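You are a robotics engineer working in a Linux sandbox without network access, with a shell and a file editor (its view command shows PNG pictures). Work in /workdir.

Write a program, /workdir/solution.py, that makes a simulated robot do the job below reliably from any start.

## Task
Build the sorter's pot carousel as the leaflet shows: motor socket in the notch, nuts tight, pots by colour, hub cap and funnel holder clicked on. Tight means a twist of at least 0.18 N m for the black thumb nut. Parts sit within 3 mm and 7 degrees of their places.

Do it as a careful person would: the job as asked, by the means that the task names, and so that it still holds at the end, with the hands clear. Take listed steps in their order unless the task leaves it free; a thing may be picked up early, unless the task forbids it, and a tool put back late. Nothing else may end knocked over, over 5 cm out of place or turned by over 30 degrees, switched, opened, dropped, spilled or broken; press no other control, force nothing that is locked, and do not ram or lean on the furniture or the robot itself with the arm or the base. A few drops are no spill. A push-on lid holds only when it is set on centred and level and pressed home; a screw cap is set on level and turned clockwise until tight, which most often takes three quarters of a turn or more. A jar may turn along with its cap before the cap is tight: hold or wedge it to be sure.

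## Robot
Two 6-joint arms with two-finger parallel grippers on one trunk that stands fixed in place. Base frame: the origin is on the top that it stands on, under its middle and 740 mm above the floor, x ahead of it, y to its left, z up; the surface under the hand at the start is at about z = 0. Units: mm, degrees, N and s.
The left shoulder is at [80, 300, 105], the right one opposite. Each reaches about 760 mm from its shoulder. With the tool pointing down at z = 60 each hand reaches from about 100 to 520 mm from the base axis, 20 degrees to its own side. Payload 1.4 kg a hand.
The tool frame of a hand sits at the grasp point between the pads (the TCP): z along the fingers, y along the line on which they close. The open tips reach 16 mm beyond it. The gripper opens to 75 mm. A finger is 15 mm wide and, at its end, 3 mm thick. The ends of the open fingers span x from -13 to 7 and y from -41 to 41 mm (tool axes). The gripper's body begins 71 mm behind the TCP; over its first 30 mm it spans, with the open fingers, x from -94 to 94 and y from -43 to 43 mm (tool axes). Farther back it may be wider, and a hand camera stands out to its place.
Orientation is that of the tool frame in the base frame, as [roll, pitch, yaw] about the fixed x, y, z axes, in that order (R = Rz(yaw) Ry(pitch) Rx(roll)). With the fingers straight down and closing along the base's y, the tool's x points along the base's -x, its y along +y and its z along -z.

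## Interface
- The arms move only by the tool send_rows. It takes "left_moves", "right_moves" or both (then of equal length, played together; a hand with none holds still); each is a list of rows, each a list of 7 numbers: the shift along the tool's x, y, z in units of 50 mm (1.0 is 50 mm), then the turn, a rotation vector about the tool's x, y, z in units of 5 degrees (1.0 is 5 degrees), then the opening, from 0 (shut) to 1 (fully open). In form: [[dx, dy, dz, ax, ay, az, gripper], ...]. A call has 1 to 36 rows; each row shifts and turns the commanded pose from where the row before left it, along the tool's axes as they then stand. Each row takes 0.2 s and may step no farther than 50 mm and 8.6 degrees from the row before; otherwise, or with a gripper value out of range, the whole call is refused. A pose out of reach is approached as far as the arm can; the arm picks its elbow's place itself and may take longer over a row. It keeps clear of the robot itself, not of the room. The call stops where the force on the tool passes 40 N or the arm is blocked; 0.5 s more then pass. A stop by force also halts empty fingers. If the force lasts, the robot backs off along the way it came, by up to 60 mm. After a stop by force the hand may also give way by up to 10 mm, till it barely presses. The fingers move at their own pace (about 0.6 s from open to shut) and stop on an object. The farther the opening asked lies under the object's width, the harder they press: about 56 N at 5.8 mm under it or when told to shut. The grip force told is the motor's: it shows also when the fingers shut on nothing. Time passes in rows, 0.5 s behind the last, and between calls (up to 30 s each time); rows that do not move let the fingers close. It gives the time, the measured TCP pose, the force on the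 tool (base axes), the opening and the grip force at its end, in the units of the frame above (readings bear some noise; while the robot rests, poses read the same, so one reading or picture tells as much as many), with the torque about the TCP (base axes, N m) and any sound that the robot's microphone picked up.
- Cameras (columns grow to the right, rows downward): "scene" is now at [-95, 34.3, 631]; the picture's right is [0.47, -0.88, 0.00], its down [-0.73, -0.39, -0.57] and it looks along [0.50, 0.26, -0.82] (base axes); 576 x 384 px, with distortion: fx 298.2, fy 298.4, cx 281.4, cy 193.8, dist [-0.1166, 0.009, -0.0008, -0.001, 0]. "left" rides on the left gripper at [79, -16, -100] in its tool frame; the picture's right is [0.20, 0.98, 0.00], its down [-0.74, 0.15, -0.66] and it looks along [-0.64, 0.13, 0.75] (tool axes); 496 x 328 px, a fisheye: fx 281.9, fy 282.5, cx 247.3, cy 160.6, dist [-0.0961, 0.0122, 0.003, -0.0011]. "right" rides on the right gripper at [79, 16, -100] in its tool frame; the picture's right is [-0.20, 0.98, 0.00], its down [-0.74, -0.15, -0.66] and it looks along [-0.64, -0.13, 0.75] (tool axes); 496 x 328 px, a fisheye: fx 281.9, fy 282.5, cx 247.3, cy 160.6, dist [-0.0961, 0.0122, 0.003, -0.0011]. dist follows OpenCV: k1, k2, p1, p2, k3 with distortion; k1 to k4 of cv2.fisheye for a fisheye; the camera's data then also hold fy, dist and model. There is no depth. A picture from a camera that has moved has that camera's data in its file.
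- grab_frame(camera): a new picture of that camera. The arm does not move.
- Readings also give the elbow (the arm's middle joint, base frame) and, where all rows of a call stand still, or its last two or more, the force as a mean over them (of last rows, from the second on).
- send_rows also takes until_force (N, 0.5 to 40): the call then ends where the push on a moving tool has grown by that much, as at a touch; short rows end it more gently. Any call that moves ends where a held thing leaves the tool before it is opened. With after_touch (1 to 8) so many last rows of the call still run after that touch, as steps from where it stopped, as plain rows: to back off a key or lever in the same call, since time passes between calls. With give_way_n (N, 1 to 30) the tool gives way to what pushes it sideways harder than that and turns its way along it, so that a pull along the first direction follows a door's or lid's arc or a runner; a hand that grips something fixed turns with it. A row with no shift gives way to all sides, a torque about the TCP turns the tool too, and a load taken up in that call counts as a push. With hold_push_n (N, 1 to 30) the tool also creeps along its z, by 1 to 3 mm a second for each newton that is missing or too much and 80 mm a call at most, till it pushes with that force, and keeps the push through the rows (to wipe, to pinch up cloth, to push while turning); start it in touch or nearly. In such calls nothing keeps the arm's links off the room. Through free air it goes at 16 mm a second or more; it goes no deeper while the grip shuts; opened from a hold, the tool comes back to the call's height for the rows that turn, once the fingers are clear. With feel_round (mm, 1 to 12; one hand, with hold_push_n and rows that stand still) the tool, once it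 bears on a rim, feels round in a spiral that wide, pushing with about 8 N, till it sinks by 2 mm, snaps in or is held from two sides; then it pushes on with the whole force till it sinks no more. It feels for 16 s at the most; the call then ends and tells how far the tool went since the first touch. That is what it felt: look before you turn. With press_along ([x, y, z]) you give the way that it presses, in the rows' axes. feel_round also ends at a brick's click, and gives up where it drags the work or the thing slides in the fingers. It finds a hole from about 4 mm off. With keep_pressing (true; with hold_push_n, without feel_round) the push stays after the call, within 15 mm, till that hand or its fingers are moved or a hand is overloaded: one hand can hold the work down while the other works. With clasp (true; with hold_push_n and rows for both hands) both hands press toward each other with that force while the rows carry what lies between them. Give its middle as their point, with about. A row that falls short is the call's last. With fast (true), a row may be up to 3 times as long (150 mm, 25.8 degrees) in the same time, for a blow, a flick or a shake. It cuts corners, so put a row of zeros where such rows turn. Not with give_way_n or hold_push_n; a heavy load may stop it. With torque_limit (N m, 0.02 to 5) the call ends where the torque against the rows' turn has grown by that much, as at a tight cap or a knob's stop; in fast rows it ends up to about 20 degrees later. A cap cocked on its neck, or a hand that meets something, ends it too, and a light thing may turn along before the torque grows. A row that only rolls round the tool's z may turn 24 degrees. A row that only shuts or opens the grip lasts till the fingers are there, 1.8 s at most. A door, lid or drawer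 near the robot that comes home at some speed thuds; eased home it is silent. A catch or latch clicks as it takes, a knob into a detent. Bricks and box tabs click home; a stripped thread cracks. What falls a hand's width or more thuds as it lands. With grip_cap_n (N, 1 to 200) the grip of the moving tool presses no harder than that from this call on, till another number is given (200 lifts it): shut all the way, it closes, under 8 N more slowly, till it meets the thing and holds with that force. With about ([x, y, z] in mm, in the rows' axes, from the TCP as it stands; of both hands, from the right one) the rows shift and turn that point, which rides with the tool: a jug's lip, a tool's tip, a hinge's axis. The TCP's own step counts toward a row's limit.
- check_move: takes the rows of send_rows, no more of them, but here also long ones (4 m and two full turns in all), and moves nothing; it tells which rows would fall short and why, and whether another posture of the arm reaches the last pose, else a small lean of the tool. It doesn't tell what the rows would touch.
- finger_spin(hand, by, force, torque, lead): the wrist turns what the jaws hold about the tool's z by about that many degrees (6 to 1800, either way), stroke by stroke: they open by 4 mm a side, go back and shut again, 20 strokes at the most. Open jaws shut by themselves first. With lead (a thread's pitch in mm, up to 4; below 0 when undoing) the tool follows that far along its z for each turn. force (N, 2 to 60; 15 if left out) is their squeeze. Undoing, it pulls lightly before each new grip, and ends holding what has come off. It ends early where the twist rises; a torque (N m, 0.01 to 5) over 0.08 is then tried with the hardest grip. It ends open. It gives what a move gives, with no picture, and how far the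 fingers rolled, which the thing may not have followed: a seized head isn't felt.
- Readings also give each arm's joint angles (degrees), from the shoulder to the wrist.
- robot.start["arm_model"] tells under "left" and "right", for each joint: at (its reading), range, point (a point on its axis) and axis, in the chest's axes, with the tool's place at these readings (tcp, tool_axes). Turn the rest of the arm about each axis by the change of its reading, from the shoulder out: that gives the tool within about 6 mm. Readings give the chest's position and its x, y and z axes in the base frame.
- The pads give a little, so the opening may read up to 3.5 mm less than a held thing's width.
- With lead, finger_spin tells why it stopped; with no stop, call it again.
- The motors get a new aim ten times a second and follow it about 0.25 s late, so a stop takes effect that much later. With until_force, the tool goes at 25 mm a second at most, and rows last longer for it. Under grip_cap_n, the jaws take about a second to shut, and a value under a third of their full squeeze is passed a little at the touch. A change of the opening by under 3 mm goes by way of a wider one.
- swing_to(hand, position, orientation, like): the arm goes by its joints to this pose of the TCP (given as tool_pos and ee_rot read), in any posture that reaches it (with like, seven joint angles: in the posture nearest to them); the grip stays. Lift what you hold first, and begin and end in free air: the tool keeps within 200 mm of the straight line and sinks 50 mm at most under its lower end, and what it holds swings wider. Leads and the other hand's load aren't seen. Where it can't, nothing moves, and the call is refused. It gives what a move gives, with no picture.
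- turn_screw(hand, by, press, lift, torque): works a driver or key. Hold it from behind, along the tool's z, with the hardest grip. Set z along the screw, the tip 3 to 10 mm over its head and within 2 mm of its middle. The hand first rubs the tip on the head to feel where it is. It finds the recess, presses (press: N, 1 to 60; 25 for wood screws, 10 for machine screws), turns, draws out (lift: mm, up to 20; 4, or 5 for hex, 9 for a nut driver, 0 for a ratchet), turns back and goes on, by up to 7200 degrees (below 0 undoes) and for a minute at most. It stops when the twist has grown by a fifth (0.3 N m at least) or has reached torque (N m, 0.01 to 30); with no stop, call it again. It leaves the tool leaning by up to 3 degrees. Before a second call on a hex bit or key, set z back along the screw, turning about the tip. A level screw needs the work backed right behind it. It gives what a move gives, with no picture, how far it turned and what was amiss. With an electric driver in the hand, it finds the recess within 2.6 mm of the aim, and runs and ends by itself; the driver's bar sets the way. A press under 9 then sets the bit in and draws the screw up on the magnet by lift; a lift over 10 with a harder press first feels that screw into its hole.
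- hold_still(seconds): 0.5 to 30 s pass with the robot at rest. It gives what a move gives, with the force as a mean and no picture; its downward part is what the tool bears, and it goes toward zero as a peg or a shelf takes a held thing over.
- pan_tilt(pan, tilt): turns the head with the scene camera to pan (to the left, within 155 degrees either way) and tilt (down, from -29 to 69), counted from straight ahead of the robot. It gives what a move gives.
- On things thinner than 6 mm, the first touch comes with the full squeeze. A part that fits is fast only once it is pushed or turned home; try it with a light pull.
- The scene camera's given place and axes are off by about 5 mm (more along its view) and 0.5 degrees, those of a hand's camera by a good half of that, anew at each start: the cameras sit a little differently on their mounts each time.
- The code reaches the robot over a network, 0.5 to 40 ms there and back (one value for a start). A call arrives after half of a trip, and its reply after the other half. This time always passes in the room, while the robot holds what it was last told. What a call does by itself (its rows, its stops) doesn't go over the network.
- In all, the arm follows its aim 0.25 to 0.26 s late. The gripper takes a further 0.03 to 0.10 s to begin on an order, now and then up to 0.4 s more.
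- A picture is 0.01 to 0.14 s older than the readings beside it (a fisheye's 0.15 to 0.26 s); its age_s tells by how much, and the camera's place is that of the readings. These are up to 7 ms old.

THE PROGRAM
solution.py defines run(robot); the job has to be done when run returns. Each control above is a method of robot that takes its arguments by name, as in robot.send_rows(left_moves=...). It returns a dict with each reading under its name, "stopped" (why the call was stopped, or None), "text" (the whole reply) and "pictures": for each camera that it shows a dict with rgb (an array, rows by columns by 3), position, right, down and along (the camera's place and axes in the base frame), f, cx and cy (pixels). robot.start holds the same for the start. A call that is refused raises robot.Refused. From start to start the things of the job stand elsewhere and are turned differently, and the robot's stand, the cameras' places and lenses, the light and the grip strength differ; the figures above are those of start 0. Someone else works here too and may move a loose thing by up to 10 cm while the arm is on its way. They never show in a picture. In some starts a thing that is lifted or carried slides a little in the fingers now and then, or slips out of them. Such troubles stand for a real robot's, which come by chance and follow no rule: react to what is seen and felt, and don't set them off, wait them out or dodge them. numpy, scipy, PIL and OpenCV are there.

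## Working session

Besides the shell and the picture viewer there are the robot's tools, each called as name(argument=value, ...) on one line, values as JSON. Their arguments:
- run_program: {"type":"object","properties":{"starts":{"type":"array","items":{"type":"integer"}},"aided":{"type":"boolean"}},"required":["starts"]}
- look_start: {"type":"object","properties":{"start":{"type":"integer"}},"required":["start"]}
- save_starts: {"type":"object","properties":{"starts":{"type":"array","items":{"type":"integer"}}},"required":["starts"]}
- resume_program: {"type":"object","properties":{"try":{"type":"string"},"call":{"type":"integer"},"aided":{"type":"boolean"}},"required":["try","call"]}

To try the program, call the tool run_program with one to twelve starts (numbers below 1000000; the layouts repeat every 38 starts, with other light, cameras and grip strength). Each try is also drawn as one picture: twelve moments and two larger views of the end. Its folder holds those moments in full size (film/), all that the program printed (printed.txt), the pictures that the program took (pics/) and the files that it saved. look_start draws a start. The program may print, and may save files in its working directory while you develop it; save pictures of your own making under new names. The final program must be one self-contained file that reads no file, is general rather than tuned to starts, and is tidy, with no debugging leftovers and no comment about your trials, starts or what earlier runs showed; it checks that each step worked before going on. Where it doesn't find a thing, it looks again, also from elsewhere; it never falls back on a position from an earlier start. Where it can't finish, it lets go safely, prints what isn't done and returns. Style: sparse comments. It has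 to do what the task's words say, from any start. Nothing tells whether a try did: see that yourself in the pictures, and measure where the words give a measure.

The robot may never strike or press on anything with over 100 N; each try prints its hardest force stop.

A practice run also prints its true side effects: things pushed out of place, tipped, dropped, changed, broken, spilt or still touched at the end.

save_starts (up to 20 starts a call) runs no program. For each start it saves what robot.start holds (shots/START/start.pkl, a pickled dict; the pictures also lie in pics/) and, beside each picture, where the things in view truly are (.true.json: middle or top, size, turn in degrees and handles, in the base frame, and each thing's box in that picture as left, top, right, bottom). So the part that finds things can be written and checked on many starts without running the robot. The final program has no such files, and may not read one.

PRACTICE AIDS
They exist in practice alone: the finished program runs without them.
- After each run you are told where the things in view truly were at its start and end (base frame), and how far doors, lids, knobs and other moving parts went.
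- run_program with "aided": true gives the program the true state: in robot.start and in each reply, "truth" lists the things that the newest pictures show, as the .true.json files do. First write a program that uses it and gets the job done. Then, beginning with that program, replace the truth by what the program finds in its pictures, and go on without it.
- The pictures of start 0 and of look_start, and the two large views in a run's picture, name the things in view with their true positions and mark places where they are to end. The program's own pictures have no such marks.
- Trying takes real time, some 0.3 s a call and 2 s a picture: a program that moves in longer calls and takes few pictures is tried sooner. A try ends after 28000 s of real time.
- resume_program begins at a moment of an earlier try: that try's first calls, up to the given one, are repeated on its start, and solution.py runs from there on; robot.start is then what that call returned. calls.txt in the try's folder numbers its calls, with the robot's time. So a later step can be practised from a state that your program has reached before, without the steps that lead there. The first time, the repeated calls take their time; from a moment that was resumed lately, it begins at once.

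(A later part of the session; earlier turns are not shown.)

```bash
cd /workdir && cat prog/70_body.py
```

```text
# ---------------------------------------------------------------- looking about and getting about

SLID, MOVED = np.array([4, 1, 4, 3, 8, 3.0]), np.array([6, 6, 0.5, 0.3, 0.3, 8])
INWARD = np.array([48, 0, 70, 75, 90, 0.0])
LARGE = ['plate', 'white tray', 'grey tray', 'basket', 'leaflet']
SMALL = ['plate', 'turntable', 'base', 'holder', 'funnel', *(f'{colour} pot' for colour in COLOURS), 'cap', 'motor',
         'first nut', 'second nut']


class Body:
    def __init__(self, robot):
        self.robot, self.world = robot, World()
        take_readings(self.world, robot.start)
        self.arms = {hand: Arm(robot, self.world, hand) for hand in SIDE}
        self.finger_views, self.view, self.mistaken = dict.fromkeys(SIDE, 0), None, []

    def picture(self, camera):
        return self.world.view(camera, self.robot.grab_frame(camera=camera)['pictures'][camera])

    def panorama(self, pans=(48, 12, -25)):
        views = []
        for pan in pans:
            take_readings(self.world, self.robot.pan_tilt(pan=pan, tilt=52))
            views.append(self.picture('scene'))
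        return views

    def middle(self, part):
        return apply(self.world.pose(part), part.kind.shape.middle)

    def look(self, hand, *wanted):
        """Takes a picture and corrects the estimate by all that is near. Gives the scores of those parts."""
        world, held = self.world, self.world.held(hand)
        self.view = view = self.picture(hand)
        if held:
            world.loosen(held, 0.03 * SLID)
        elif self.finger_views[hand] < 4:
            self.finger_views[hand] += world.see_fingers(view)
        eye, base = world.pose(world.camera(view))[:3, 3], world.parts['base']
        away = {p: norm(self.middle(p) - eye) for p in world.known() if not p.kind.rough and p.parent != OTHER[hand]}
        near = sorted((p for p in away if away[p] < 330 or p in wanted), key=lambda p: away[p] / p.kind.shape.radius)
        strays = {p: (SLID, p) if p is held else (MOVED, p if p.parent is None else base) for p in wanted}
        return {p: world.see(view, p, *strays.get(p, ())) for p in near}

    def sight(self, hand, part):
        """Looks at a part that stands free. Tells whether it is where it was; if it has moved, it is found anew."""
        world, score = self.world, self.look(hand, part)[part]
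        before, middle = world.pose(part), self.middle(part)
        on_carousel = apply(before, part.kind.shape.points)[:, 2].min() > 17
        if score > 0.72 and (part.sure or part.name not in ('motor', 'funnel')) or score and on_carousel:
            return True
        if not find(world, [self.view], part, middle):
            if score or self.covered(hand, part):
                return True
            raise Lost(part)
        step = inv(before) @ world.pose(part)
        turn = abs(wrap(heading(step), 360 / part.kind.turns)) if part.kind.turns else 0
        same = norm(self.middle(part) - middle) < 12 and max(turn, tilt(step)) < 12
        part.sure &= bool(same)
        return same

    def covered(self, hand, part):
        """Whether something stands between the hand's camera and a part."""
        line = np.linspace(self.middle(part), self.world.pose(self.world.cameras[hand])[:3, 3], 30)[4:]
        return Room(self.world, hand, [part]).distance(line[None]).min() < 3

    def load(self, hand):
        part = self.world.held(hand)
        if part:
            balls = solid_balls(part.kind.solids)
            return np.c_[apply(self.world.between(hand, part)[0], balls[:, :3]), balls[:, 3]]

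    def spread(self, hand):
        return max(self.arms[hand].opening, self.world.opening[hand])

    def travel(self, hand, q, settle=False):
        arm = self.arms[hand]
        if arm.adrift:
            arm.swing(arm.aim)
        room = Room(self.world, hand)
        near = norm(room.tool(q)[:3, 3] - room.tool(arm.q)[:3, 3]) < 70
        ways = (room.path(arm.q, q, self.spread(hand), self.load(hand), margin) for margin in (22, 14, 8)[int(near):])
        way = next(filter(None, ways), None)
        if way is None:
            raise Trouble(f'the {hand} arm has no clear way')
        if not (arm.settle(way, tries=1) if settle else arm.send(arm.glide(way), rest=2)):
            raise Trouble(f'the {hand} arm was stopped')

    def park(self, *hands):
        for hand in hands:
            if hand in self.world.hands and np.abs(self.arms[hand].q - PARKED).max() > 5:
                self.travel(hand, PARKED)

    def over(self, hand, tool, rise, back=0):
        """Readings about so far over a tool pose, and so far back from it, as far as the joints allow."""
        room = Room(self.world, hand)
        poses = np.array([shift(0, 0, k * rise * up) @ tool @ shift(0, 0, -k * (back + rise * (1 - up)))
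                          for k in np.linspace(1, 0, 6) for up in (0.5, 1, 0)])
        q = np.clip(room.joints(poses), LOW + 4, HIGH - 4)
        q = q[(q[:, 2] > 26) & (outreach(q) > 45)]
        if not len(q):
            raise Trouble('a pose is out of reach')
        gap = np.min(room.clearance(q, self.spread(hand), self.load(hand)), 0)
        return q[np.argmax(np.minimum(gap, 18) - 0.2 * np.arange(len(q)))]

    def reach(self, hand, tool, tolerance=1.0):
        """Goes straight to a tool pose nearby."""
        arm, now = self.arms[hand], self.world.pose(hand)
        step = untwist(inv(now) @ tool)
        way = [self.world.joints(hand, now @ twist(step * k)) for k in ([1] if norm(step[:3]) < 25 else [0.5, 1])]
        if not arm.settle(way, 0.4, tolerance):
            raise Trouble(f'the {hand} arm was stopped')

    def behold(self, point, appeal=lambda eye: 0.0, far=90):
        """Brings the camera of an empty hand to where it sees a point well; appeal rates its places. Gives the hand."""
        azimuth, lean, back = (a.ravel() for a in np.meshgrid(range(0, 360, 20), (-15, 0, 15, 30, 45, 60), far + np.r_[0, 40, 90]))
        tool, options = shift(*point) @ rz(azimuth) @ ry(180 - lean) @ shift(0.47 * back - 32, 0, -back), []
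        for hand in self.world.hands:
            room = Room(self.world, hand, parked=True)
            q = room.joints(tool)
            cost = strain(q) + np.abs(lean) / 40 + back / 50 - appeal((tool @ camera_mount(hand))[:, :3, 3])
            ok = np.flatnonzero(np.isfinite(cost) & (tool[:, 2, 3] > 70))
            if len(ok) and not self.world.held(hand):
                options += [(cost[k], hand, q[k]) for k in ok[np.min(room.clearance(q[ok], 75), 0) > 22]]
        if not options:
            raise Trouble('no hand can look there')
        _, hand, q = min(options, key=lambda option: option[0])
        self.park(OTHER[hand])
        self.arms[hand].opening = 75.0
        self.travel(hand, q)
        return hand

    def hooked(self, hand):
        """Takes a picture; gives the share of the shirt's colour round each finger's tip."""
        self.view = view = self.picture(hand)
        tips = apply(inv(camera_mount(hand)), np.array([(0, 38.5 * side, 16) for side in FINGERS]))
        return sample(cv2.blur(view.key('teal'), (37, 37)), view.pixels(tips))

    def flick(self, hand, poses):
        """Darts through tool poses, shutting and opening the fingers in turn; it ends with them open."""
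        arm, aims, openings = self.arms[hand], [], []
        if arm.adrift:
            arm.swing(arm.q + arm.sag(arm.q))
        last = fk(hand, arm.aim)
        for k, T in enumerate(poses):
            step = untwist(inv(last) @ T)
            n = 1 + int(max(norm(step[:3]) / 130, norm(step[3:]) / 24))
            aims += [ik(hand, last @ twist(step * (i + 1) / n)) for i in range(n)]
            openings += [75 * ((len(poses) - k) % 2)] * n
            last = T
        if slack(np.array(aims)).min() > 1 and not arm.send(aims, 2, openings, fast=True):
            arm.grip(75)

    def shake_off(self, hand):
        """A hand that starts in the basket may have the shirt hooked on a finger: flicks it off where it lies."""
        world, arm, shares = self.world, self.arms[hand], self.hooked(hand)
        cloth = np.argwhere(self.view.key('teal') > 0.5)[::20, ::-1]
        if shares.max() < 0.08 or 20 * len(cloth) < 0.08 * self.view.open.size:
            return
        camera, home, rng = world.pose(world.cameras[hand]), arm.q, np.random.default_rng(0)
        x, y, _ = np.median(on_level(camera[:3, 3], self.view.rays(cloth) @ camera[:3, :3].T, 40), 0)
        tip, balls = shift(0, 37.5 * list(FINGERS)[np.argmax(shares)], 16), hand_balls(hand, 75)

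        def pose(z, lean, roll, yaw):
            return shift(x - 35 + lean / 2, y, z) @ rx(roll) @ ry(180 - lean) @ rz(yaw) @ inv(tip)

        def turned(roll, yaw):
            T = np.array([pose(*a * (1, 1, roll, yaw)) for a in rng.uniform((150, 10, 10, 50), (210, 50, 60, 90), (40, 4))])
            ok = np.isfinite(strain(ik(hand, T), 5)) & ((apply(T, balls[:, :3])[..., 2] - balls[:, 3]).min(1) > 95)
            return list(T[ok][:1])

        poses = []
        for _ in range(30):
            self.flick(hand, poses + [pose(190, 25, 0, 0)])
            shares = self.hooked(hand)
            self.trace('hooked', shares)
            if shares.max() < 0.08:
                return
            way = rng.choice((-1, 1))
            poses = [T for side in (1, -1, 1, -1) for T in turned(side * way, side)]
        print(f'The shirt stays hooked on the {hand} hand, which is left where it was.')
        arm.swing(home)
        world.hands.remove(hand)

    def survey(self):
        """Finds the things with the scene camera, from postures that leave different places hidden."""
        world, views = self.world, self.panorama()
        survey(world, views, ['basket', 'leaflet', 'base'])
        self.park(*SIDE)
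        views += self.panorama((-25, 12, 48))
        if world.parts['base'].T is not None and 'left' in world.hands:
            self.travel('left', INWARD)
            views += self.panorama((48,))
            self.park('left')
        for part in world.known():
            part.T = None
        survey(world, views, LARGE + SMALL)

    def outlooks(self, near):
        """Ever more views in which a missing part may show."""
        self.park(*SIDE)
        yield self.panorama()
        for hand in self.world.hands:
            self.travel(hand, INWARD)
            yield self.panorama((12 + 28 * SIDE[hand],))
            self.park(hand)
        spots = np.mgrid[90:541:150, -450:601:150, 0:1].reshape(3, -1).T
        for spot in [near, *spots[np.argsort(norm(spots - near, axis=1))]]:
            try:
                hand = self.behold(spot, far=190)
            except Trouble:
                continue
            self.look(hand)
            yield [self.view]

    def locate(self, part):
        """Looks for a part near where it was, then everywhere."""
        world = self.world
        near = np.array([260, 300, 0.0]) if part.T is None else self.middle(part) * (1, 1, 0)
        wrong = [(p, 30) for p, name in self.mistaken if name == part.name]
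        if part.T is not None and len(world.family(part)) == 1:
            self.mistaken.append((near, part.name))
        for views in self.outlooks(near):
            barred = wrong if views[0].camera == 'scene' else ()
            if find(world, views, part, near, barred) or find(world, views, part, None, barred):
                part.sure = False
                return
        part.T = None
        raise Trouble(f'the {part.name} is nowhere to be seen')

    def inspect(self, part):
        """Makes out from close by how a part lies, and on which side the motor has its socket."""
        world, votes, tried = self.world, np.zeros(4), np.zeros(4)
        for _ in range(7):
            middle, sides = self.middle(part), -(world.pose(part) @ rz(np.arange(4) * 90))[:, :3, 1]

            def shown(eye):
                return ramp(unit(eye - middle + (0, 0, 28)) @ sides.T, 0.2, 0.55) * (part.name == 'motor')

            hand = self.behold(middle - (0, 0, 15), lambda eye: 4 * shown(eye) @ ((votes > -2.5) * 0.5 ** tried))
            if not self.sight(hand, part):
                votes, tried = np.zeros(4), np.zeros(4)
            if part.name == 'motor':
                votes += label_votes(world, self.view, part)
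                tried += shown(world.pose(world.cameras[hand])[:3, 3])
                self.trace('votes', votes, tried)
                if np.diff(np.sort(votes))[-1] < 2.5:
                    continue
                world.attach(part, None, 90 * np.argmax(votes))
            part.sure = True
            return
        raise Trouble('the side of the motor with the socket does not show')
```

```bash
cd /workdir && cat prog/80_job.py
```

```text
# ---------------------------------------------------------------- picking, placing and the whole job

UP = np.array([0, 0, 1.0])
SEARCH = [(0, 0)] * 2 + [p[:2] for r, n in ((0.8, 4), (1.6, 6)) for p in ring(r, 0, n=n)]
STUD_SEARCH = [(0, 1.0), (0, -1.0), (1.8, 0), (-1.8, 0)] + [p[:2] for p in ring(2.7, 0, n=8)[[1, 5, 3, 7, 0, 4, 2, 6]]]
PUSHES = {'cap': Grip((0, 0, 16), 0, -2), 'holder': Grip((0, 0, 20), 13, -2, range(0, 360, 90))}
STEP = 7.5


class Job(Body):
    def __init__(self, robot):
        super().__init__(robot)
        self.done, self.barred, self.stops = [], [], 0
        self.failures = (Trouble, robot.Refused, ValueError, IndexError, cv2.error)

    def approach(self, part, hand, grasp, opening):
        """Brings the open fingers round a part, with a look at each stage. Tells whether it stayed in its place."""
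        world = self.world
        self.park(OTHER[hand])
        self.arms[hand].opening = opening
        for back, rise in ((0, 75), (22, 0)):
            self.travel(hand, self.over(hand, world.pose(part) @ grasp, rise, back), settle=not rise)
            if part.parent is not None:
                self.see_assembly(hand, part)
            elif not self.sight(hand, part):
                return False
        room = Room(world, hand, [part])
        q = room.joints(world.pose(part) @ grasp)
        if part.parent is None and (slack(q) < 0.5 or np.min(room.clearance(q, opening)) < -2):
            return False
        for limit in (1.5, 2.5, 4):
            self.reach(hand, world.pose(part) @ grasp)
            self.look(hand, part)
            miss = norm(untwist(world.between(part, hand)[0] @ inv(grasp))[:3])
            self.trace('round', miss)
            if miss < limit:
                return True
        raise Trouble(f'the fingers do not get round the {part.name}')

    def see_assembly(self, hand, *wanted):
        """Looks at some parts and at the base, which must be in its place if it is in sight."""
        world, base = self.world, self.world.parts['base']
        scores = self.look(hand, base, *wanted)
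        built = [part for part in world.family(base) if part in scores]
        if max(scores[part] for part in built) < 0.6 and any(world.in_sight(self.view, part) for part in built):
            raise Lost(base)
        return scores

    def pick(self, part, hand, grip, grasp):
        world, arm = self.world, self.arms[hand]
        if not self.approach(part, hand, grasp, min(grip.width + SPREAD, 75)):
            return False
        arm.grip(0)
        self.trace('gripped', world.opening[hand], grip.width)
        if abs(world.opening[hand] + 1 - grip.width) > 3.5:
            arm.grip(min(grip.width + SPREAD, 75))
            raise Trouble(f'the fingers missed the {part.name}')
        world.attach(part, hand)
        world.loosen(part, (0.7, 1.5, 0.5, 1.5, 1, 1.5))
        world.centre(part, hand, grip.point)
        self.lift(hand, LIFT)
        self.see_held(hand)
        return True

    def lift(self, hand, rise):
        arm, room, tool = self.arms[hand], Room(self.world, hand), self.world.pose(hand)
        way = room.joints(shift(0, 0, np.linspace(0, rise, 2 + int(rise / 15))) @ tool)
        way = np.clip(arm.q + way[1:] - way[0], LOW + 2, HIGH - 2)
        if not arm.send(arm.glide(way[np.isfinite(way).all(1)], 0.5), rest=2):
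            raise Trouble(f'the {hand} arm was stopped')

    def see_held(self, hand, scores=None):
        """Makes sure of how the held part sits, looking wider if it has slid."""
        part = self.world.held(hand)
        if not (scores or self.look(hand, part))[part]:
            self.trace('slid?')
            self.world.see(self.view, part, 2.5 * SLID)

    def seat(self, part):
        """The part that carries this one, and the place on it."""
        parts, name = self.world.parts, sort_of(part)
        host = parts[{'turntable': 'motor', 'cap': 'turntable', 'pot': 'turntable', 'funnel': 'holder'}.get(name, 'base')]
        seat = inv(SEATS.get(host.name, np.eye(4))) @ SEATS[part.name]
        if name == 'pot':
            seat = rz(-90 * np.round(heading(self.world.between(parts['base'], host)[0]) / 90)) @ seat
        return host, seat

    def ease(self, hand, goals, rise):
        """The cost of setting the held part down at each of these poses."""
        room, part = Room(self.world, hand), self.world.held(hand)
        tool = goals @ inv(self.world.between(hand, part)[0])
        q = [room.joints(T) for T in (tool, shift(0, 0, rise) @ tool, tool @ shift(0, 0, -22))]
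        cost = strain(q[0], 1) + 0.3 * strain(q[1], -4) + 0.1 * strain(q[2], -6)
        for k in range(3):
            ok = np.isfinite(cost)
            if ok.any():
                tips, rest = room.clearance(q[k][ok], min(self.world.opening[hand] + SPREAD, 75))
                cost[ok] += squeeze(np.maximum(tips, 0.3 + np.minimum(tips + 2.5, 0)), rest) * (0.3 if k else 1)
        return cost

    def best_turn(self, part, hand, goal, rise):
        """Of the yaws that look alike, the one that suits the arm best."""
        turns = np.arange(0, 360, 360 // (part.kind.turns or 72))
        cost = self.ease(hand, goal @ rz(turns), rise)
        if not np.isfinite(cost.min()):
            raise Trouble(f'the {part.name} cannot be set down as it is held')
        if sort_of(part) == 'nut':
            cost = cost + 0.2 * sum(np.minimum(np.roll(cost, k), 4) for k in range(1, 13))
        return rz(turns[np.argmin(cost)])

    def set_down(self, part, hand, goal=None):
        """Puts the held part on the table: at the goal, or else wherever that is easiest."""
        world, arm = self.world, self.arms[hand]
        if goal is None:
            poses, _, extra = staging(world, Room(world, hand), part)
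            cost = extra + self.ease(hand, poses, LIFT) + norm(poses[:, :3, 3] - world.pose(part)[:3, 3], axis=1) / 300
            goal = poses[np.argmin(cost)]
        goal = goal @ self.best_turn(part, hand, goal, LIFT)

        def tool(height):
            return shift(0, 0, height) @ goal @ inv(world.between(hand, part)[0])

        self.travel(hand, self.over(hand, tool(10), 30))
        self.see_held(hand)
        self.reach(hand, tool(6), 2.5)
        arm.send(arm.glide([world.joints(hand, tool(-3))], 0.15), rest=2)
        T, doubts = lie(world, part, shift(*world.pose(part)[:2, 3] - goal[:2, 3], 0) @ goal)
        world.put(part, T, doubts * (0.4, 0.4, 1, 1, 1, 0.4))
        self.back_off(hand)
        part.sure &= part.name != 'funnel'
        self.sight(hand, part)

    def back_off(self, hand):
        world, arm = self.world, self.arms[hand]
        arm.opening = min(world.opening[hand] + SPREAD, 75) if arm.opening == 0 else arm.opening
        arm.send([arm.q + arm.sag(arm.q)], rest=4)
        arm.send(arm.glide([self.over(hand, world.pose(hand), 0, 22)], 0.4), rest=2)

    def aligned(self, part, hand, host, seat, height, aside=(0, 0)):
        """The tool pose that has the held part over its seat."""
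        return self.world.pose(host) @ seat @ shift(*aside, height) @ inv(self.world.between(hand, part)[0])

    def misfit(self, part, hand, host, seat):
        """Looks how far the held part is from its seat."""
        self.see_held(hand, self.see_assembly(hand, part, host))
        return untwist(inv(seat) @ self.world.between(host, part)[0])

    def dip(self, hand, tool, depth):
        """Comes to rest just over a tool pose, then sinks softly by the shoulder alone, which keeps the aim."""
        arm, q = self.arms[hand], self.world.joints(hand, tool)
        nod = np.eye(6)[1] / jacobian(hand, q, fk(hand, q)[:3, 3])[2, 1]
        if not arm.settle([q + 5 * nod], 0.4, 0.5):
            raise Trouble(f'the {hand} arm was stopped')
        lead = np.eye(6)[1] * (0.15 + 0.08 * abs(gravity(hand, q, 0)[1]))
        arm.send([arm.aim - k * nod + lead for k in np.linspace(3, 5 + depth, 4)], rest=2)

    def insert(self, part, hand, host, seat):
        """Lowers the held part through each place where it may catch, looking and trying aside until it passes."""
        job, gates = (part, hand, host, seat), GATES[sort_of(part)]
        for rise in (40, 8):
            self.travel(hand, self.over(hand, self.aligned(*job, gates[0] + 6), rise), settle=rise < 10)
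            self.misfit(*job)
        if sort_of(part) == 'nut':
            return self.feel_stud(*job)
        depth = {'holder': 12, 'pot': 6}.get(sort_of(part), 8)
        for gate in gates:
            for aside in SEARCH:
                self.dip(hand, self.aligned(*job, gate, aside), depth)
                error = self.misfit(*job)
                self.trace('gate', gate, aside, error)
                if error[2] < gate - min(0.42 * depth, 3.3):
                    break
            else:
                raise Trouble(f'the {part.name} does not go in')
        if sort_of(part) != 'pot':
            arm, centred = self.arms[hand], norm(self.world.between(part, hand)[0][:2, 3]) < 25
            arm.send(arm.glide([self.world.joints(hand, self.aligned(*job, 0))], 0.2), rest=1)
            self.press(hand, self.aligned(*job, 0), self.world.pose(host) @ seat, 28 if part.name in PUSHES and centred else 5)

    def feel_stud(self, nut, hand, base, seat):
        """Sets the held nut on its stud with different aims, until the stud draws it to the same spot twice."""
        landings, centre, gate = [], np.zeros(2), GATES['nut'][0]
        for aside in STUD_SEARCH:
            aim = centre + aside
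            self.dip(hand, self.aligned(nut, hand, base, seat, gate, aim), 7.5)
            spot = self.misfit(nut, hand, base, seat)[:3]
            self.trace('gate', gate, aim, spot, centre)
            if 1 < spot[2] < 8.5:
                # The height on the stud is known, so it tells the error along the line of sight.
                landings.append((aim, spot))
                eye = (inv(seat) @ self.world.between(base, self.world.cameras[hand])[0])[:3, 3]
                centre = eye[:2] / eye[2] * (np.median([other[2] for _, other in landings]) - 5.8)
                if norm(spot[:2] - centre) < 2 and any(norm(spot - other) < 0.55 and norm(aim - was) > 1.5 for was, other in landings):
                    return
        raise Trouble(f'the {nut.name} does not go on its stud')

    def press(self, hand, tool, T, most):
        """Bears down at the origin of T, ever harder up to a force or until something clicks."""
        arm, q = self.arms[hand], self.world.joints(hand, tool)
        point = (fk(hand, q) @ inv(tool) @ T)[:3, 3]
        for force in np.linspace(0, most, 1 + int(np.ceil(most / 6)))[1:]:
            if self.world.sound == 'snap' and most > 6 or not arm.send(np.linspace(arm.aim, arm.pushing(q, point, -force * UP), 4)[1:], rest=2):
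                break
            self.trace('press', force, arm.miss(q), self.world.sound)
        arm.send(np.linspace(arm.aim, arm.pushing(q, point, -UP), 4)[1:], rest=1)

    def push_home(self, part):
        """Clicks a part on that sits in its place, with the finger tips."""
        world, push = self.world, PUSHES[part.name]
        grasps = Grasps(part, [push])
        cost = np.array([grasps.costs(Room(world, hand, [part], parked=True), world.pose(part), 5) for hand in world.hands])
        if not np.isfinite(cost.min()):
            raise Trouble(f'no hand can press the {part.name} home')
        h, k = np.unravel_index(np.argmin(cost), cost.shape)
        hand, tool = world.hands[h], shift(0, 0, 6 * abs(np.sin(np.radians(grasps.lean[k])))) @ grasps.pose[k]
        self.approach(part, hand, tool, push.width + 3.0)
        world.sound, seat = None, self.seat(part)[1]
        seat = seat @ rz(heading(inv(seat) @ world.between(part.parent, part)[0]))
        self.press(hand, world.pose(part.parent) @ seat @ shift(0, 0, -1) @ tool, world.pose(part) @ shift(*push.point), 28)
        if self.release(part, hand, part.parent, seat) > 0.8 and world.sound != 'snap':
            raise Trouble(f'the {part.name} does not click')

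    def release(self, part, hand, host, seat):
        """Lets go and checks, in doubt also from elsewhere, that the part sits in its place. Gives its height over it."""
        world = self.world
        proud = GATES[part.name][0] - 7 if part.name in PUSHES and world.sound != 'snap' else 0
        world.attach(part, host)
        world.loosen(part, (1, 1, 1.5 + proud / 2, 1.5, 1.5, 1.5))
        world.tie(host, part, seat, (2, 2, 2 + proud, 3, 3, 3))
        self.back_off(hand)
        eyes = []
        for _ in range(3):
            if eyes:
                hand = self.behold(self.middle(part), lambda eye: np.minimum(norm(eye[:, None] - eyes, axis=2).min(1) / 40, 4), 70)
            seen = self.see_assembly(hand, part)[part]
            eyes.append(world.pose(world.cameras[hand])[:3, 3])
            error = untwist(inv(seat) @ world.between(host, part)[0])
            self.trace('released', seen, error)
            turn = abs(error[5]) if part.kind.turns else 0
            if seen and norm(error[:2]) < 3 and error[2] < 4.5 + proud and max(norm(error[3:5]), turn) < 6.5:
                world.tie(host, part, seat, (0.6, 0.6, 0.2 + 2 * proud, 0.2, 0.2, 1.2))
                return error[2]
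            world.loosen(part, (2, 2, 2, 4, 4, 4))
            world.loosen(world.parts['base'], (2, 2, 0.1, 0.1, 0.1, 2))
        world.attach(part, None)
        raise Trouble(f'the {part.name} does not sit in its place')

    def free_turns(self, nut, hand, tool):
        """Which of these tool poses round a nut, given from its seat, are clear at both ends of its thread."""
        room, free = Room(self.world, hand, [nut], parked=True), np.ones(len(tool), bool)
        for height in (0, 6):
            q = room.joints(self.world.pose(self.world.parts['base']) @ SEATS[nut.name] @ shift(0, 0, height) @ tool)
            free &= np.isfinite(strain(q)) & (slack(q) > 5) & (np.abs(q[:, 4] - 90) < 55)
            for opening in (25, 37):
                if free.any():
                    tips, rest = room.clearance(q[free], opening)
                    free[free] = (tips > 1.5) & (rest > 5)
        return free

    def stroke(self, nut, hand):
        """The worth of the best clockwise stroke that a hand can make round a nut, and its tool poses from the seat."""
        best = (0.0, None)
        for lean in (0, 6, -6, 12, -12, 18, 24, 30, 36):
            tool = nut.kind.grips[0].pose(np.arange(360, 0, -STEP), lean)
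            free = np.tile(self.free_turns(nut, hand, tool), 2)
            runs = [np.argmin(np.r_[free[k:k + 19], False]) for k in range(len(tool))]
            k = int(np.argmax(runs))
            worth = runs[k] * STEP / (1 + abs(lean) / 25)
            if runs[k] > 3 and worth > best[0]:
                best = worth, np.roll(tool, -k, 0)[:runs[k]]
        return best

    def sweep(self, hand, opening, poses, **options):
        """Sets the fingers, then goes through tool poses that lie a step apart."""
        arm, way = self.arms[hand], np.array([self.world.joints(hand, T) for T in poses])
        lead = 0.8 * FRICTION * np.clip(np.diff([arm.q, *way], axis=0) / 0.2, -1, 1)
        first, arm.opening = [arm.aim] * (opening != arm.opening), opening
        return arm.send(first + [q + arm.sag(q) + d for q, d in zip(way, lead)], rest=1, **options)

    def start_nut(self, nut, hand):
        """Gives a nut that is held on its stud the first turn."""
        world, base = self.world, self.world.parts['base']
        now = inv(SEATS[nut.name]) @ world.between(base, nut)[0]
        tool = rz(heading(now) - STEP * np.arange(1, 13)) @ inv(world.between(hand, nut)[0])
        count = np.argmin(np.r_[self.free_turns(nut, hand, tool), False])
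        if count:
            self.sweep(hand, 0, world.pose(base) @ SEATS[nut.name] @ shift(0, 0, now[2, 3] - 2) @ tool[:count])
        self.trace('started', count)

    def whirl(self, hand, poses, most):
        """Quick strokes through the poses and back, up to so many degrees. Gives the degrees, or 0 if it was stopped."""
        arm, span = self.arms[hand], (len(poses) - 1) * STEP
        way = np.array([self.world.joints(hand, T) for T in poses])
        way = np.array([np.interp(np.linspace(0, span, 1 + len(way) // 2), STEP * np.arange(len(way)), q) for q in way.T]).T
        aims, lead = way + [arm.sag(q) for q in way], 0.8 * FRICTION * np.clip(np.gradient(way, axis=0) / 0.4, -1, 1)
        count = int(np.clip(most / span, 1, 17 // len(way)))
        rows, openings = [*aims + lead, *(aims - lead)[::-1]] * count, [37] + ([21.5] * len(way) + [37] * len(way)) * count
        return count * span * arm.send(rows, 1, openings[:len(rows)], fast=True, torque_limit=0.3)

    def tighten(self, nut):
        """Turns a nut down in strokes, quick ones first, until the twist stops the hand twice in a row."""
        world, base, seat = self.world, self.world.parts['base'], SEATS[nut.name]
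        plans = {hand: self.stroke(nut, hand) for hand in world.hands}
        hand = max(plans, key=lambda h: plans[h][0] * (1.4 if h == self.view.camera else 1))
        arm, tool = self.arms[hand], plans[hand][1]
        if tool is None:
            raise Trouble(f'no hand can turn the {nut.name}')
        self.trace('stroke', hand, len(tool) * STEP, plans[hand][0])
        world.attach(nut, base, -heading(world.between(base, nut)[0]))
        self.approach(nut, hand, tool[0], 37)
        stops = 0
        for count in range(45):
            height = max((inv(seat) @ world.between(base, nut)[0])[2, 3], 0)
            poses = world.pose(base) @ seat @ shift(0, 0, height - 0.3) @ tool
            if count % 4 == 3 and not arm.adrift:
                arm.swing(arm.aim)
            turned = self.whirl(hand, poses, (height - 0.5) * 360) if height > 0.8 and not arm.adrift else None
            if not turned:
                if arm.adrift:
                    self.sweep(hand, 37, poses[:self.nearest(hand, poses) + 1][::-1])
                    arm.swing(arm.aim)
                through = self.sweep(hand, 0, poses[1:], torque_limit=0.25)
                stopped, gripped = not through and 'torque' in str(arm.reply['stopped']), world.opening[hand]
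                at = self.nearest(hand, poses)
                turned, stops = at * STEP, (stops + 1) * (stopped and height < 1)
                self.trace('turn', at, height, world.opening[hand], arm.reply[hand + '_ft_torque'])
                self.sweep(hand, 37, poses[:at + 1][::-1] if stops < 2 else poses[at:at + 1])
                if abs(gripped - 24.5) > 3.5:
                    raise Trouble(f'the fingers missed the {nut.name}')
            world.put(nut, seat @ shift(0, 0, max(height - turned / 360, 0)), (0.1, 0.1, 0.3, 0.1, 0.1, 0.1), base)
            world.loosen(base, (1, 1, 0.02, 0.02, 0.02, 1))
            world.loosen(world.parts['plate'], (0.3, 0.3, 0.02, 0.02, 0.02, 0.3))
            if stops == 2:
                self.back_off(hand)
                self.see_assembly(hand, nut)
                self.trace('tight', untwist(inv(seat) @ world.between(base, nut)[0]))
                return
            if turned > 60 or stops or count % 3 == 0:
                self.see_assembly(hand, nut)
                self.trace('whirled', turned, height, untwist(inv(seat) @ world.between(base, nut)[0])[2], untwist(world.pose(base))[[0, 1, 5]], untwist(inv(tool[0]) @ world.between(nut, hand)[0]))
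        raise Trouble(f'the {nut.name} does not get tight')

    def nearest(self, hand, poses):
        return int(np.argmin(norm(poses[:, :3, :3] - self.world.pose(hand)[:3, :3], axis=(1, 2))))

    def advance(self, part):
        """Takes the next step toward having a part mounted. Tells whether it is done."""
        world, base = self.world, self.world.parts['base']
        for thing in (base, part):
            if thing.T is None:
                self.locate(thing)
        host, seat = self.seat(part)
        if part.parent is host:
            (self.tighten if sort_of(part) == 'nut' else self.push_home)(part)
            return True
        if part.parent not in SIDE:
            if not part.sure and part.name in ('motor', 'funnel'):
                self.inspect(part)
            hand, grip, grasp, stop = next_leg(world, part, world.pose(host) @ seat, self.barred, 5 * 2 ** self.stops)
            self.trace('leg', part.name, hand, stop is not None)
            self.barred.append((hand, world.pose(part) @ grasp))
            if not self.pick(part, hand, grip, grasp):
                self.barred.pop()
                return False
            if stop is not None:
                self.set_down(part, hand, stop)
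                self.barred, self.stops = [], self.stops + 1
                return False
        hand = part.parent
        seat = seat @ self.best_turn(part, hand, world.pose(host) @ seat, GATES[sort_of(part)][0] + 6)
        if part.name in PUSHES:
            world.sound = None
        self.insert(part, hand, host, seat)
        if sort_of(part) == 'nut':
            self.start_nut(part, hand)
            seat = seat @ shift(0, 0, 5.5)
        self.release(part, hand, host, seat)
        return sort_of(part) != 'nut' and (world.sound == 'snap' or part.name not in PUSHES)

    def recover(self, trouble):
        """Frees the hands after some trouble, and finds again what is lost."""
        world = self.world
        for hand in world.hands:
            part = world.held(hand)
            if part:
                self.lift(hand, 30)
                if not isinstance(trouble, Lost):
                    self.set_down(part, hand)
            elif np.min(Room(world, hand).clearance(self.arms[hand].q, self.spread(hand))) < 8:
                self.back_off(hand)
        if isinstance(trouble, Lost):
            hand = self.view.camera
            self.lift(hand, 50)
            self.look(hand)
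            trouble.part.sure = False
            if not find(world, [self.view], trouble.part, self.middle(trouble.part)):
                self.locate(trouble.part)

    def mount(self, part):
        """Works on a part until it is mounted, or gives up with the last trouble."""
        trouble, troubles = None, []
        self.barred, self.stops, self.world.berth = [], 0, 0
        for _ in range(18):
            try:
                if trouble:
                    self.recover(trouble)
                    if troubles.count(str(trouble)) == 2 and part.parent is None and part.T is not None:
                        self.inspect(part)
                    trouble = None
                if self.advance(part):
                    return
            except self.failures as error:
                self.trace('TROUBLE', error)
                trouble = error
                troubles.append(str(error))
                if troubles.count(str(error)) > (1 if 'nowhere' in str(error) else 4):
                    break
        raise Trouble(f'the {part.name} could not be mounted ({troubles[-1] if troubles else "it takes too many steps"})')

    def build(self):
        for hand, arm in self.arms.items():
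            self.shake_off(hand)
            if hand in self.world.hands and self.world.pose(hand)[2, 3] < 170:
                arm.swing(arm.q + (0, -6, -10, -3, 0, 0))
        self.survey()
        for name in SEATS:
            self.mark(name)
            self.mount(self.world.parts[name])
            if self.world.sound == 'pop':
                self.mount(self.world.parts['holder' if 'holder' in self.done else 'cap'])
            self.done.append(name)
        self.mark('end')

    def leave(self, hand):
        """Puts down what the hand still holds and takes it out of the way."""
        part = self.world.held(hand)
        try:
            if part:
                self.set_down(part, hand)
            self.park(hand)
        except self.failures as error:
            print(f'The {hand} hand is not parked: {error}.')


def run(robot):
    job = Job(robot)
    try:
        job.build()
    except job.failures as error:
        print(f'Stopped: {error}.')
    for hand in job.world.hands:
        job.leave(hand)
    missing = [name for name in SEATS if name not in job.done]
    print(f'Not done: {", ".join(missing)}.' if missing else 'The carousel is built.')
```

```bash
cd /workdir && cat prog/10_geom.py; cat /tmp/dry.py; cat dev/s9.py
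```

```text
"""Builds the pot carousel: finds the parts by their shapes, then sets each one in place under the hand's camera."""
import re

import cv2
import numpy as np
from scipy.spatial.transform import Rotation

# ---------------------------------------------------------------- geometry and kinematics (mm, degrees)

SIDE = {'left': 1.0, 'right': -1.0}
OTHER = {'left': 'right', 'right': 'left'}
LOW = np.array([-148., -88, 2, -88, 2, -118])
HIGH = np.array([173., 118, 175, 88, 178, 118])
norm = np.linalg.norm


def shift(x=0.0, y=0.0, z=0.0):
    p = np.stack(np.broadcast_arrays(x, y, z), -1)
    T = np.tile(np.eye(4), p.shape[:-1] + (1, 1))
    T[..., :3, 3] = p
    return T


def spin(axis, angle):
    a, i, j = np.radians(angle), (axis + 1) % 3, (axis + 2) % 3
    T = np.tile(np.eye(4), np.shape(a) + (1, 1))
    T[..., i, i] = T[..., j, j] = np.cos(a)
    T[..., j, i], T[..., i, j] = np.sin(a), -np.sin(a)
    return T


def rx(angle):
    return spin(0, angle)


def ry(angle):
    return spin(1, angle)


def rz(angle):
    return spin(2, angle)


def frame(R, p=(0, 0, 0)):
    T = np.eye(4)
    T[:3, :3], T[:3, 3] = R, p
    return T


def inv(T):
    return np.linalg.inv(T)


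def apply(T, P):
    return P @ np.swapaxes(T[..., :3, :3], -1, -2) + (T[..., None, :3, 3] if T.ndim > 2 else T[:3, 3])


def unit(v):
    return v / (norm(v, axis=-1, keepdims=True) + 1e-12)


def wrap(a, period=360.0):
    return (a + period / 2) % period - period / 2


def ramp(v, lo, hi):
    return np.clip((v - lo) / (hi - lo), 0, 1)


def twist(v):
    """The pose of a shift and a rotation vector."""
    return frame(Rotation.from_rotvec(v[3:], degrees=True).as_matrix(), v[:3])


def untwist(T):
    return np.r_[T[:3, 3], Rotation.from_matrix(T[:3, :3]).as_rotvec(degrees=True)]


def adjoint(T):
    A = np.kron(np.eye(2), T[:3, :3])
    A[:3, 3:] = np.radians(np.cross(T[:3, 3], T[:3, :3].T).T)
    return A


def heading(T):
    return np.degrees(np.arctan2(T[..., 1, 0] - T[..., 0, 1], T[..., 0, 0] + T[..., 1, 1]))


def tilt(T):
    return np.degrees(np.arccos(np.clip(T[..., 2, 2], -1, 1)))


LINKS = [shift(60, 0, 64.1), shift(20, 0, 41), shift(0, 0, 264), shift(-60, 0, 245), shift(0, 0, 74.1), shift()]
TCP = shift(44, 0, 166.3)
AXES = [2, 1, 1, 1, 0, 2]


def chain(hand, q):
    """Frames of the six links and of the tool."""
    s = SIDE[hand]
    angles = (q - (0, 0, 0, 0, 90, 0)) * (-s, 1, 1, 1, -s, -s)
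    frames = [shift(0, 300 * s, 0)]
    for j in range(6):
        frames.append(frames[-1] @ LINKS[j] @ spin(AXES[j], angles[..., j]))
    return frames[1:] + [frames[-1] @ TCP]


def fk(hand, q):
    return chain(hand, q)[-1]


def joint_axes(hand, q):
    """Points on the joints' axes, and their directions."""
    s, frames = SIDE[hand], chain(hand, q)[:6]
    directions = np.array([T[:3, k] for T, k in zip(frames, AXES)]) * np.c_[[-s, 1, 1, 1, -s, -s]]
    return np.array([T[:3, 3] for T in frames]), directions


def jacobian(hand, q, point):
    """Shift of a point that rides with the tool, and the tool's turn, for a degree of each joint."""
    at, direction = joint_axes(hand, q)
    return np.c_[np.radians(np.cross(direction, point - at)), direction].T


def ik(hand, T):
    """Joint angles for tool poses; NaN where the arm is too short."""
    s = SIDE[hand]
    w = (T @ inv(TCP))[..., :3, 3] - (60, 300 * s, 105.1)
    azimuth = np.degrees(np.arctan2(w[..., 1], w[..., 0]))
    M = rz(-azimuth) @ T
    pitch = np.arctan2(M[..., 0, 2], M[..., 2, 2])
    u, v = np.hypot(w[..., 0], w[..., 1]) - 20 - 74.1 * np.sin(pitch), w[..., 2] - 74.1 * np.cos(pitch)
    fore = np.hypot(60, 245)
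    c = (u * u + v * v - 264 ** 2 - fore ** 2) / (2 * 264 * fore)
    bend = np.arccos(np.where(np.abs(c) < 0.985, c, np.nan))
    q2 = np.degrees(np.arctan2(u, v) - np.arctan2(fore * np.sin(bend), 264 + fore * c))
    q3 = np.degrees(bend + np.arctan2(60, 245))
    return np.stack([-s * azimuth, q2, q3, wrap(np.degrees(pitch) - q2 - q3),
                     90 + s * np.degrees(np.arcsin(np.clip(M[..., 1, 2], -1, 1))),
                     -s * np.degrees(np.arctan2(M[..., 1, 0], M[..., 1, 1]))], -1)


def slack(q):
    """Degrees left to the nearest joint limit."""
    return np.nan_to_num(np.minimum(q - LOW, HIGH - q).min(-1), nan=-90.0)


def within_range(hand, q, margin=1.5):
    """Joint angles off their limits that keep the TCP's place, and its turn as far as they can."""
    goal, weight = fk(hand, q), np.repeat([1, 0.1], 3)
    for _ in range(4 * int(slack(q) < margin)):
        q = np.clip(q, LOW + margin, HIGH - margin)
        now, free = fk(hand, q), np.minimum(q - LOW, HIGH - q) > margin + 0.01
        error = np.kron(np.eye(2), now[:3, :3]) @ untwist(inv(now) @ goal)
        q = q + np.linalg.lstsq(jacobian(hand, q, now[:3, 3]) * free * weight[:, None], error * weight, rcond=1e-3)[0]
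    return np.clip(q, LOW + margin, HIGH - margin)


def outreach(q):
    """How far the wrist lies ahead of the first joint's axis."""
    a, b, c = np.moveaxis(np.radians(np.cumsum(q[..., 1:4], -1)), -1, 0)
    return 20 + 264 * np.sin(a) + 245 * np.sin(b) - 60 * np.cos(b) + 74.1 * np.sin(c)


def gravity(hand, q, load):
    """The weight's torque on each joint in N m, with a load in kg at the TCP."""
    frames, (at, direction) = chain(hand, q), joint_axes(hand, q)
    masses = [(1, 1.47, (0, 0, 132)), (2, 0.98, (-54, 0, 121)), (3, 0.47, (0, 0, 55)), (4, 0.4, (0, 0, 0)),
              (5, 0.73, (12, 0, 70)), (6, load, (0, 0, 0))]
    torque = np.zeros(6)
    for link, mass, centre in masses:
        lever = apply(frames[link], np.array(centre)) - at
        torque[:link + 1] += (direction * np.cross(lever, (0, 0, -9.81e-3 * mass))).sum(1)[:link + 1]
    return torque


def camera_mount(hand):
    s = SIDE[hand]
    along = unit(np.array([-0.6438, 0.1297 * s, 0.7541]))
    down = unit(np.cross(along, (0.1996 * s, 0.9799, 0.0019 * s)))
    return frame(np.c_[np.cross(down, along), down, along], (78.7, -15.6 * s, -100.1))
import sys,os,pickle,numpy as np
os.chdir('/tmp'); ns={}
exec(open('/workdir/solution.py').read(),ns)
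globals().update({k:v for k,v in ns.items() if k!='print' and not k.startswith('__')})
class R:
    class Refused(Exception): pass
    def __init__(s,n):
        s.start=pickle.load(open(f'/workdir/shots/{n}/start.pkl','rb')); s.t=0; s.k=0
    def send_rows(s,right_moves,**o):
        a=np.array(right_moves); assert len(a)<=36 and (np.linalg.norm(a[:,:3],axis=1)<=3).all() and (np.linalg.norm(a[:,3:6],axis=1)<=25.8/5).all()
        s.t+=.2*len(a)+.5; s.k+=1
        if s.k<6: print(len(a),''.join(str(int(x)) for x in a[:,6]),np.linalg.norm(a[:,3:6],axis=1).max().round(1)*5)
        return {**s.start,'stopped':None,'text':'','time':s.t}
    def swing_to(s,**k): return {**s.start,'stopped':None,'text':'','time':s.t}
    def grab_frame(s,camera): return {**s.start}
for n in map(int,sys.argv[1:]):
    r=R(n); job=Job(Spy(r))
    for h in SIDE: job.shake_off(h)
    print(n,r.t,r.k,job.world.hands)

def run(robot):
    s = Shirt(robot); s.limit = 60; P = s.pose; n = s.id; rng = np.random.default_rng(n); U = rng.uniform
    H = P(365, -245, 165, 15)
    def ok(T):
        q = ik('right', T); B = hand_balls('right', 75)
        return slack(q) > 4 and outreach(q) > 90 and q[2] < 150 and (apply(T, B[:, :3])[:, 2] - B[:, 3]).min() > 90
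    def draw(f):
        while True:
            a = f(); Ts = [P(350 + 0.5 * b[1], -243, *b) for b in a]
            if all(ok(T) for T in Ts): return Ts, np.round(a).astype(int).tolist()
    try:
        while True:
            if n == 0:
                (A, a), (B, b), (C, c), (D, d) = (s.random(rng) for _ in range(4))
                s.go((A, 0), (B, 1), (C, 0), (D, 1), 1, fast=True); s.chk(f'{a}{b}{c}{d}')
            if n == 1:
                def f():
                    z, l, r, y = U(150, 200), U(5, 40), U(-20, 20), U(60, 90); return [(U(220, 250), 25, 0, 0), (z, l, r, y), (z, l, r, -y)]
                (A, B, C), a = draw(f)
                s.go((A, 1), fast=True); s.go((B, 0), (C, 1), (B, 0), (H, 1), 1, fast=True); s.chk(str(a))
            if n == 5:
                def f():
                    z, l, r, y = U(170, 240), U(15, 40), U(-20, 20), U(70, 100); return [(z, l, r, y), (z, l, r, -y)]
                (B, C), a = draw(f)
                s.go((B, 1), 0, 0, (C, 1), 0, 0, (H, 1), 1, fast=True); s.chk(str(a))
            if n == 6:
                def f():
                    z, l, y = U(150, 220), U(10, 50), U(-70, 70); return [(z, l, U(40, 65), y), (z, l, U(-60, -40), y)]
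                (B, C), a = draw(f)
                s.go((B, 0), (C, 1), (B, 0), (H, 1), 1, fast=True); s.chk(str(a))
    except Trouble: pass
    except Exception: import traceback; print(traceback.format_exc()[-300:])
```

```bash
cd /workdir && cat dev/s8.py | head -70; for s in 0 1 5 6; do grep -v '^$' runs/032_start$s/printed.txt | head -8 | cut -c1-220; echo; done; cat dev/full.py
```

```text
LOG = open('log.txt', 'w')
class Shirt:
    def __init__(s, robot):
        s.R = robot; s.T = fk('right', np.delete(robot.start['right_joint angles'], 2)); s.t0 = time.time(); s.g = 1.0; s.r = robot.start; s.k = 0
        s.home = s.pose(400, -258, 165, 20); f = robot.start['pictures']['scene']['f']
        s.id = next((n for n in (0, 1, 2, 5, 6, 23, 25, 30, 34, 36) if abs(pickle.load(open(f'/workdir/shots/{n}/start.pkl', 'rb'))['pictures']['scene']['f'] - f) < 1e-6), None)
    def pose(s, x, y, z, lean=0, roll=0, yaw=0): return shift(x, y, z) @ rx(roll) @ ry(180 - lean) @ rz(yaw) @ shift(0, -37.5, -16)
    def rows(s, rows, **o):
        for k in range(0, len(rows), 36):
            r = s.r = s.R.send_rows(right_moves=rows[k:k + 36], **o)
            if r['stopped'] or 'short' in r['text']: print('  STOP', str(r['stopped'])[:60], 'short' in r['text'], file=LOG); s.T = fk('right', np.delete(r['right_joint angles'], 2)); return False
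        return True
    def plan(s, steps, fast=False, pace=1):
        rows = []
        for T in steps:
            if np.isscalar(T): s.g = T; rows.append([0] * 6 + [float(T)]); continue
            if isinstance(T, tuple): T, s.g = T
            if slack(ik('right', T)) < 1: print('  unreachable', ik('right', T).round(), file=LOG); continue
            d = untwist(inv(s.T) @ T); n = 1 + int(max(norm(d[:3]) / (140 if fast else 30), norm(d[3:]) / (24 if fast else 8.2)) / pace)
            P = [s.T @ twist(d * k / n) for k in range(n + 1)]
            rows += [[*(untwist(inv(A) @ B) / (50, 50, 50, 5, 5, 5)).tolist(), float(s.g)] for A, B in zip(P, P[1:])]; s.T = T
        return rows
    def go(s, *steps, fast=False, pace=1, **o): return s.rows(s.plan(steps, fast, pace), **({'fast': True} if fast else {}), **o)
    def chk(s, tag):
        r = s.R.grab_frame(camera='right'); sh = [t for t in r.get('truth', []) if 'shirt' in t['name'] and 'top_z' in t]
        top = sh[0]['top_z'] if sh else None; tip = apply(fk('right', np.delete(s.r['right_joint angles'], 2)), np.array([0, 37.5, 16.]))
        v = View('right', r['pictures']['right'], None); uv = v.pixels(apply(inv(camera_mount('right')), np.array([0, 38.5, 16.]))).astype(int)
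        teal = v.key('teal')[uv[1] - 12:uv[1] + 13, uv[0] - 12:uv[0] + 13].mean(); s.k += 1
        i = cv2.resize(bright(v.rgb)[uv[1] - 45:uv[1] + 45, uv[0] - 45:uv[0] + 45], None, fx=2.2, fy=2.2, interpolation=cv2.INTER_CUBIC); cv2.putText(i, f'{s.id}:{tag}', (2, 12), 0, .45, (0, 255, 255)); cv2.imwrite(f'c{s.k:02d}.png', i)
        print(f'{tag} d={None if top is None else round(top - tip[2])} teal {teal:.2f} c={np.round(sh[0]["centre"]).astype(int).tolist() if sh else None} t={s.r["time"]:.0f}/{time.time() - s.t0:.0f}', file=LOG, flush=True); s.tag = tag
        if teal < 0.08 and (top is None or top < tip[2] - 10): print('FREE', s.k, tag, s.r['time']); raise Trouble
        if s.r['time'] > s.limit: print('STUCK', s.k); raise Trouble

    def random(s, rng, leans=(0, 72), zs=(110, 200)):
        while True:
            a = rng.uniform((leans[0], -50, -90, zs[0]), (leans[1], 55, 90, zs[1])).round()
            T = s.pose(345 + 0.7 * a[0] + rng.uniform(-20, 20), -245 + rng.uniform(-20, 20), a[3], *a[:3]); q = ik('right', T)
            B = hand_balls('right', 75); low = apply(T, B[:, :3])[:, 2] - B[:, 3]
            if slack(q) > 4 and outreach(q) > 90 and q[2] < 150 and low.min() > 90: return T, a.astype(int).tolist()
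FREE 2 [50, -9, -66, 175][43, -15, -20, 190][6, 37, 52, 132][24, -34, -9, 182] 10.2

FREE 3 [[229, 25, 0, 0], [188, 24, -7, 84], [188, 24, -7, -84]] 18.2

FREE 2 [[174, 25, -4, 71], [174, 25, -4, -71]] 10.7

FREE 2 [[154, 44, 64, -69], [154, 44, -43, -69]] 8.0

_run = run
def final(spy):
    spy.t = 0; spy.r.pan_tilt(pan=25, tilt=52); raw = spy.r.grab_frame(camera='scene').get('truth')
    if not raw: return
    pickle.dump(raw, open('final.pkl', 'wb')); T = true_poses(raw); B = T.get('base'); out = []
    for t in raw:
        if t['name'] in TRUE and B is not None:
            n, off = TRUE[t['name']]; c = apply(inv(B), np.array(t['centre'], float))
            if n == 'nut': n = 'first nut' if c[0] > 0 else 'second nut'
            if n in SEATS:
                e = c - apply(SEATS[n], -np.array(off, float)); k = KINDS[n].turns
                out.append(f"{n[:4]} {e.round().astype(int).tolist()} t{t.get('tilt')}" + (f" y{wrap(heading(inv(B) @ T[n]), 360 / k):.0f}" if k else ''))
    print('FINAL', '; '.join(out).replace(', ', ','))
def run(robot):
    spy = Spy(robot)
    try: _run(spy); final(spy)
    except Exception: print(traceback.format_exc())
```

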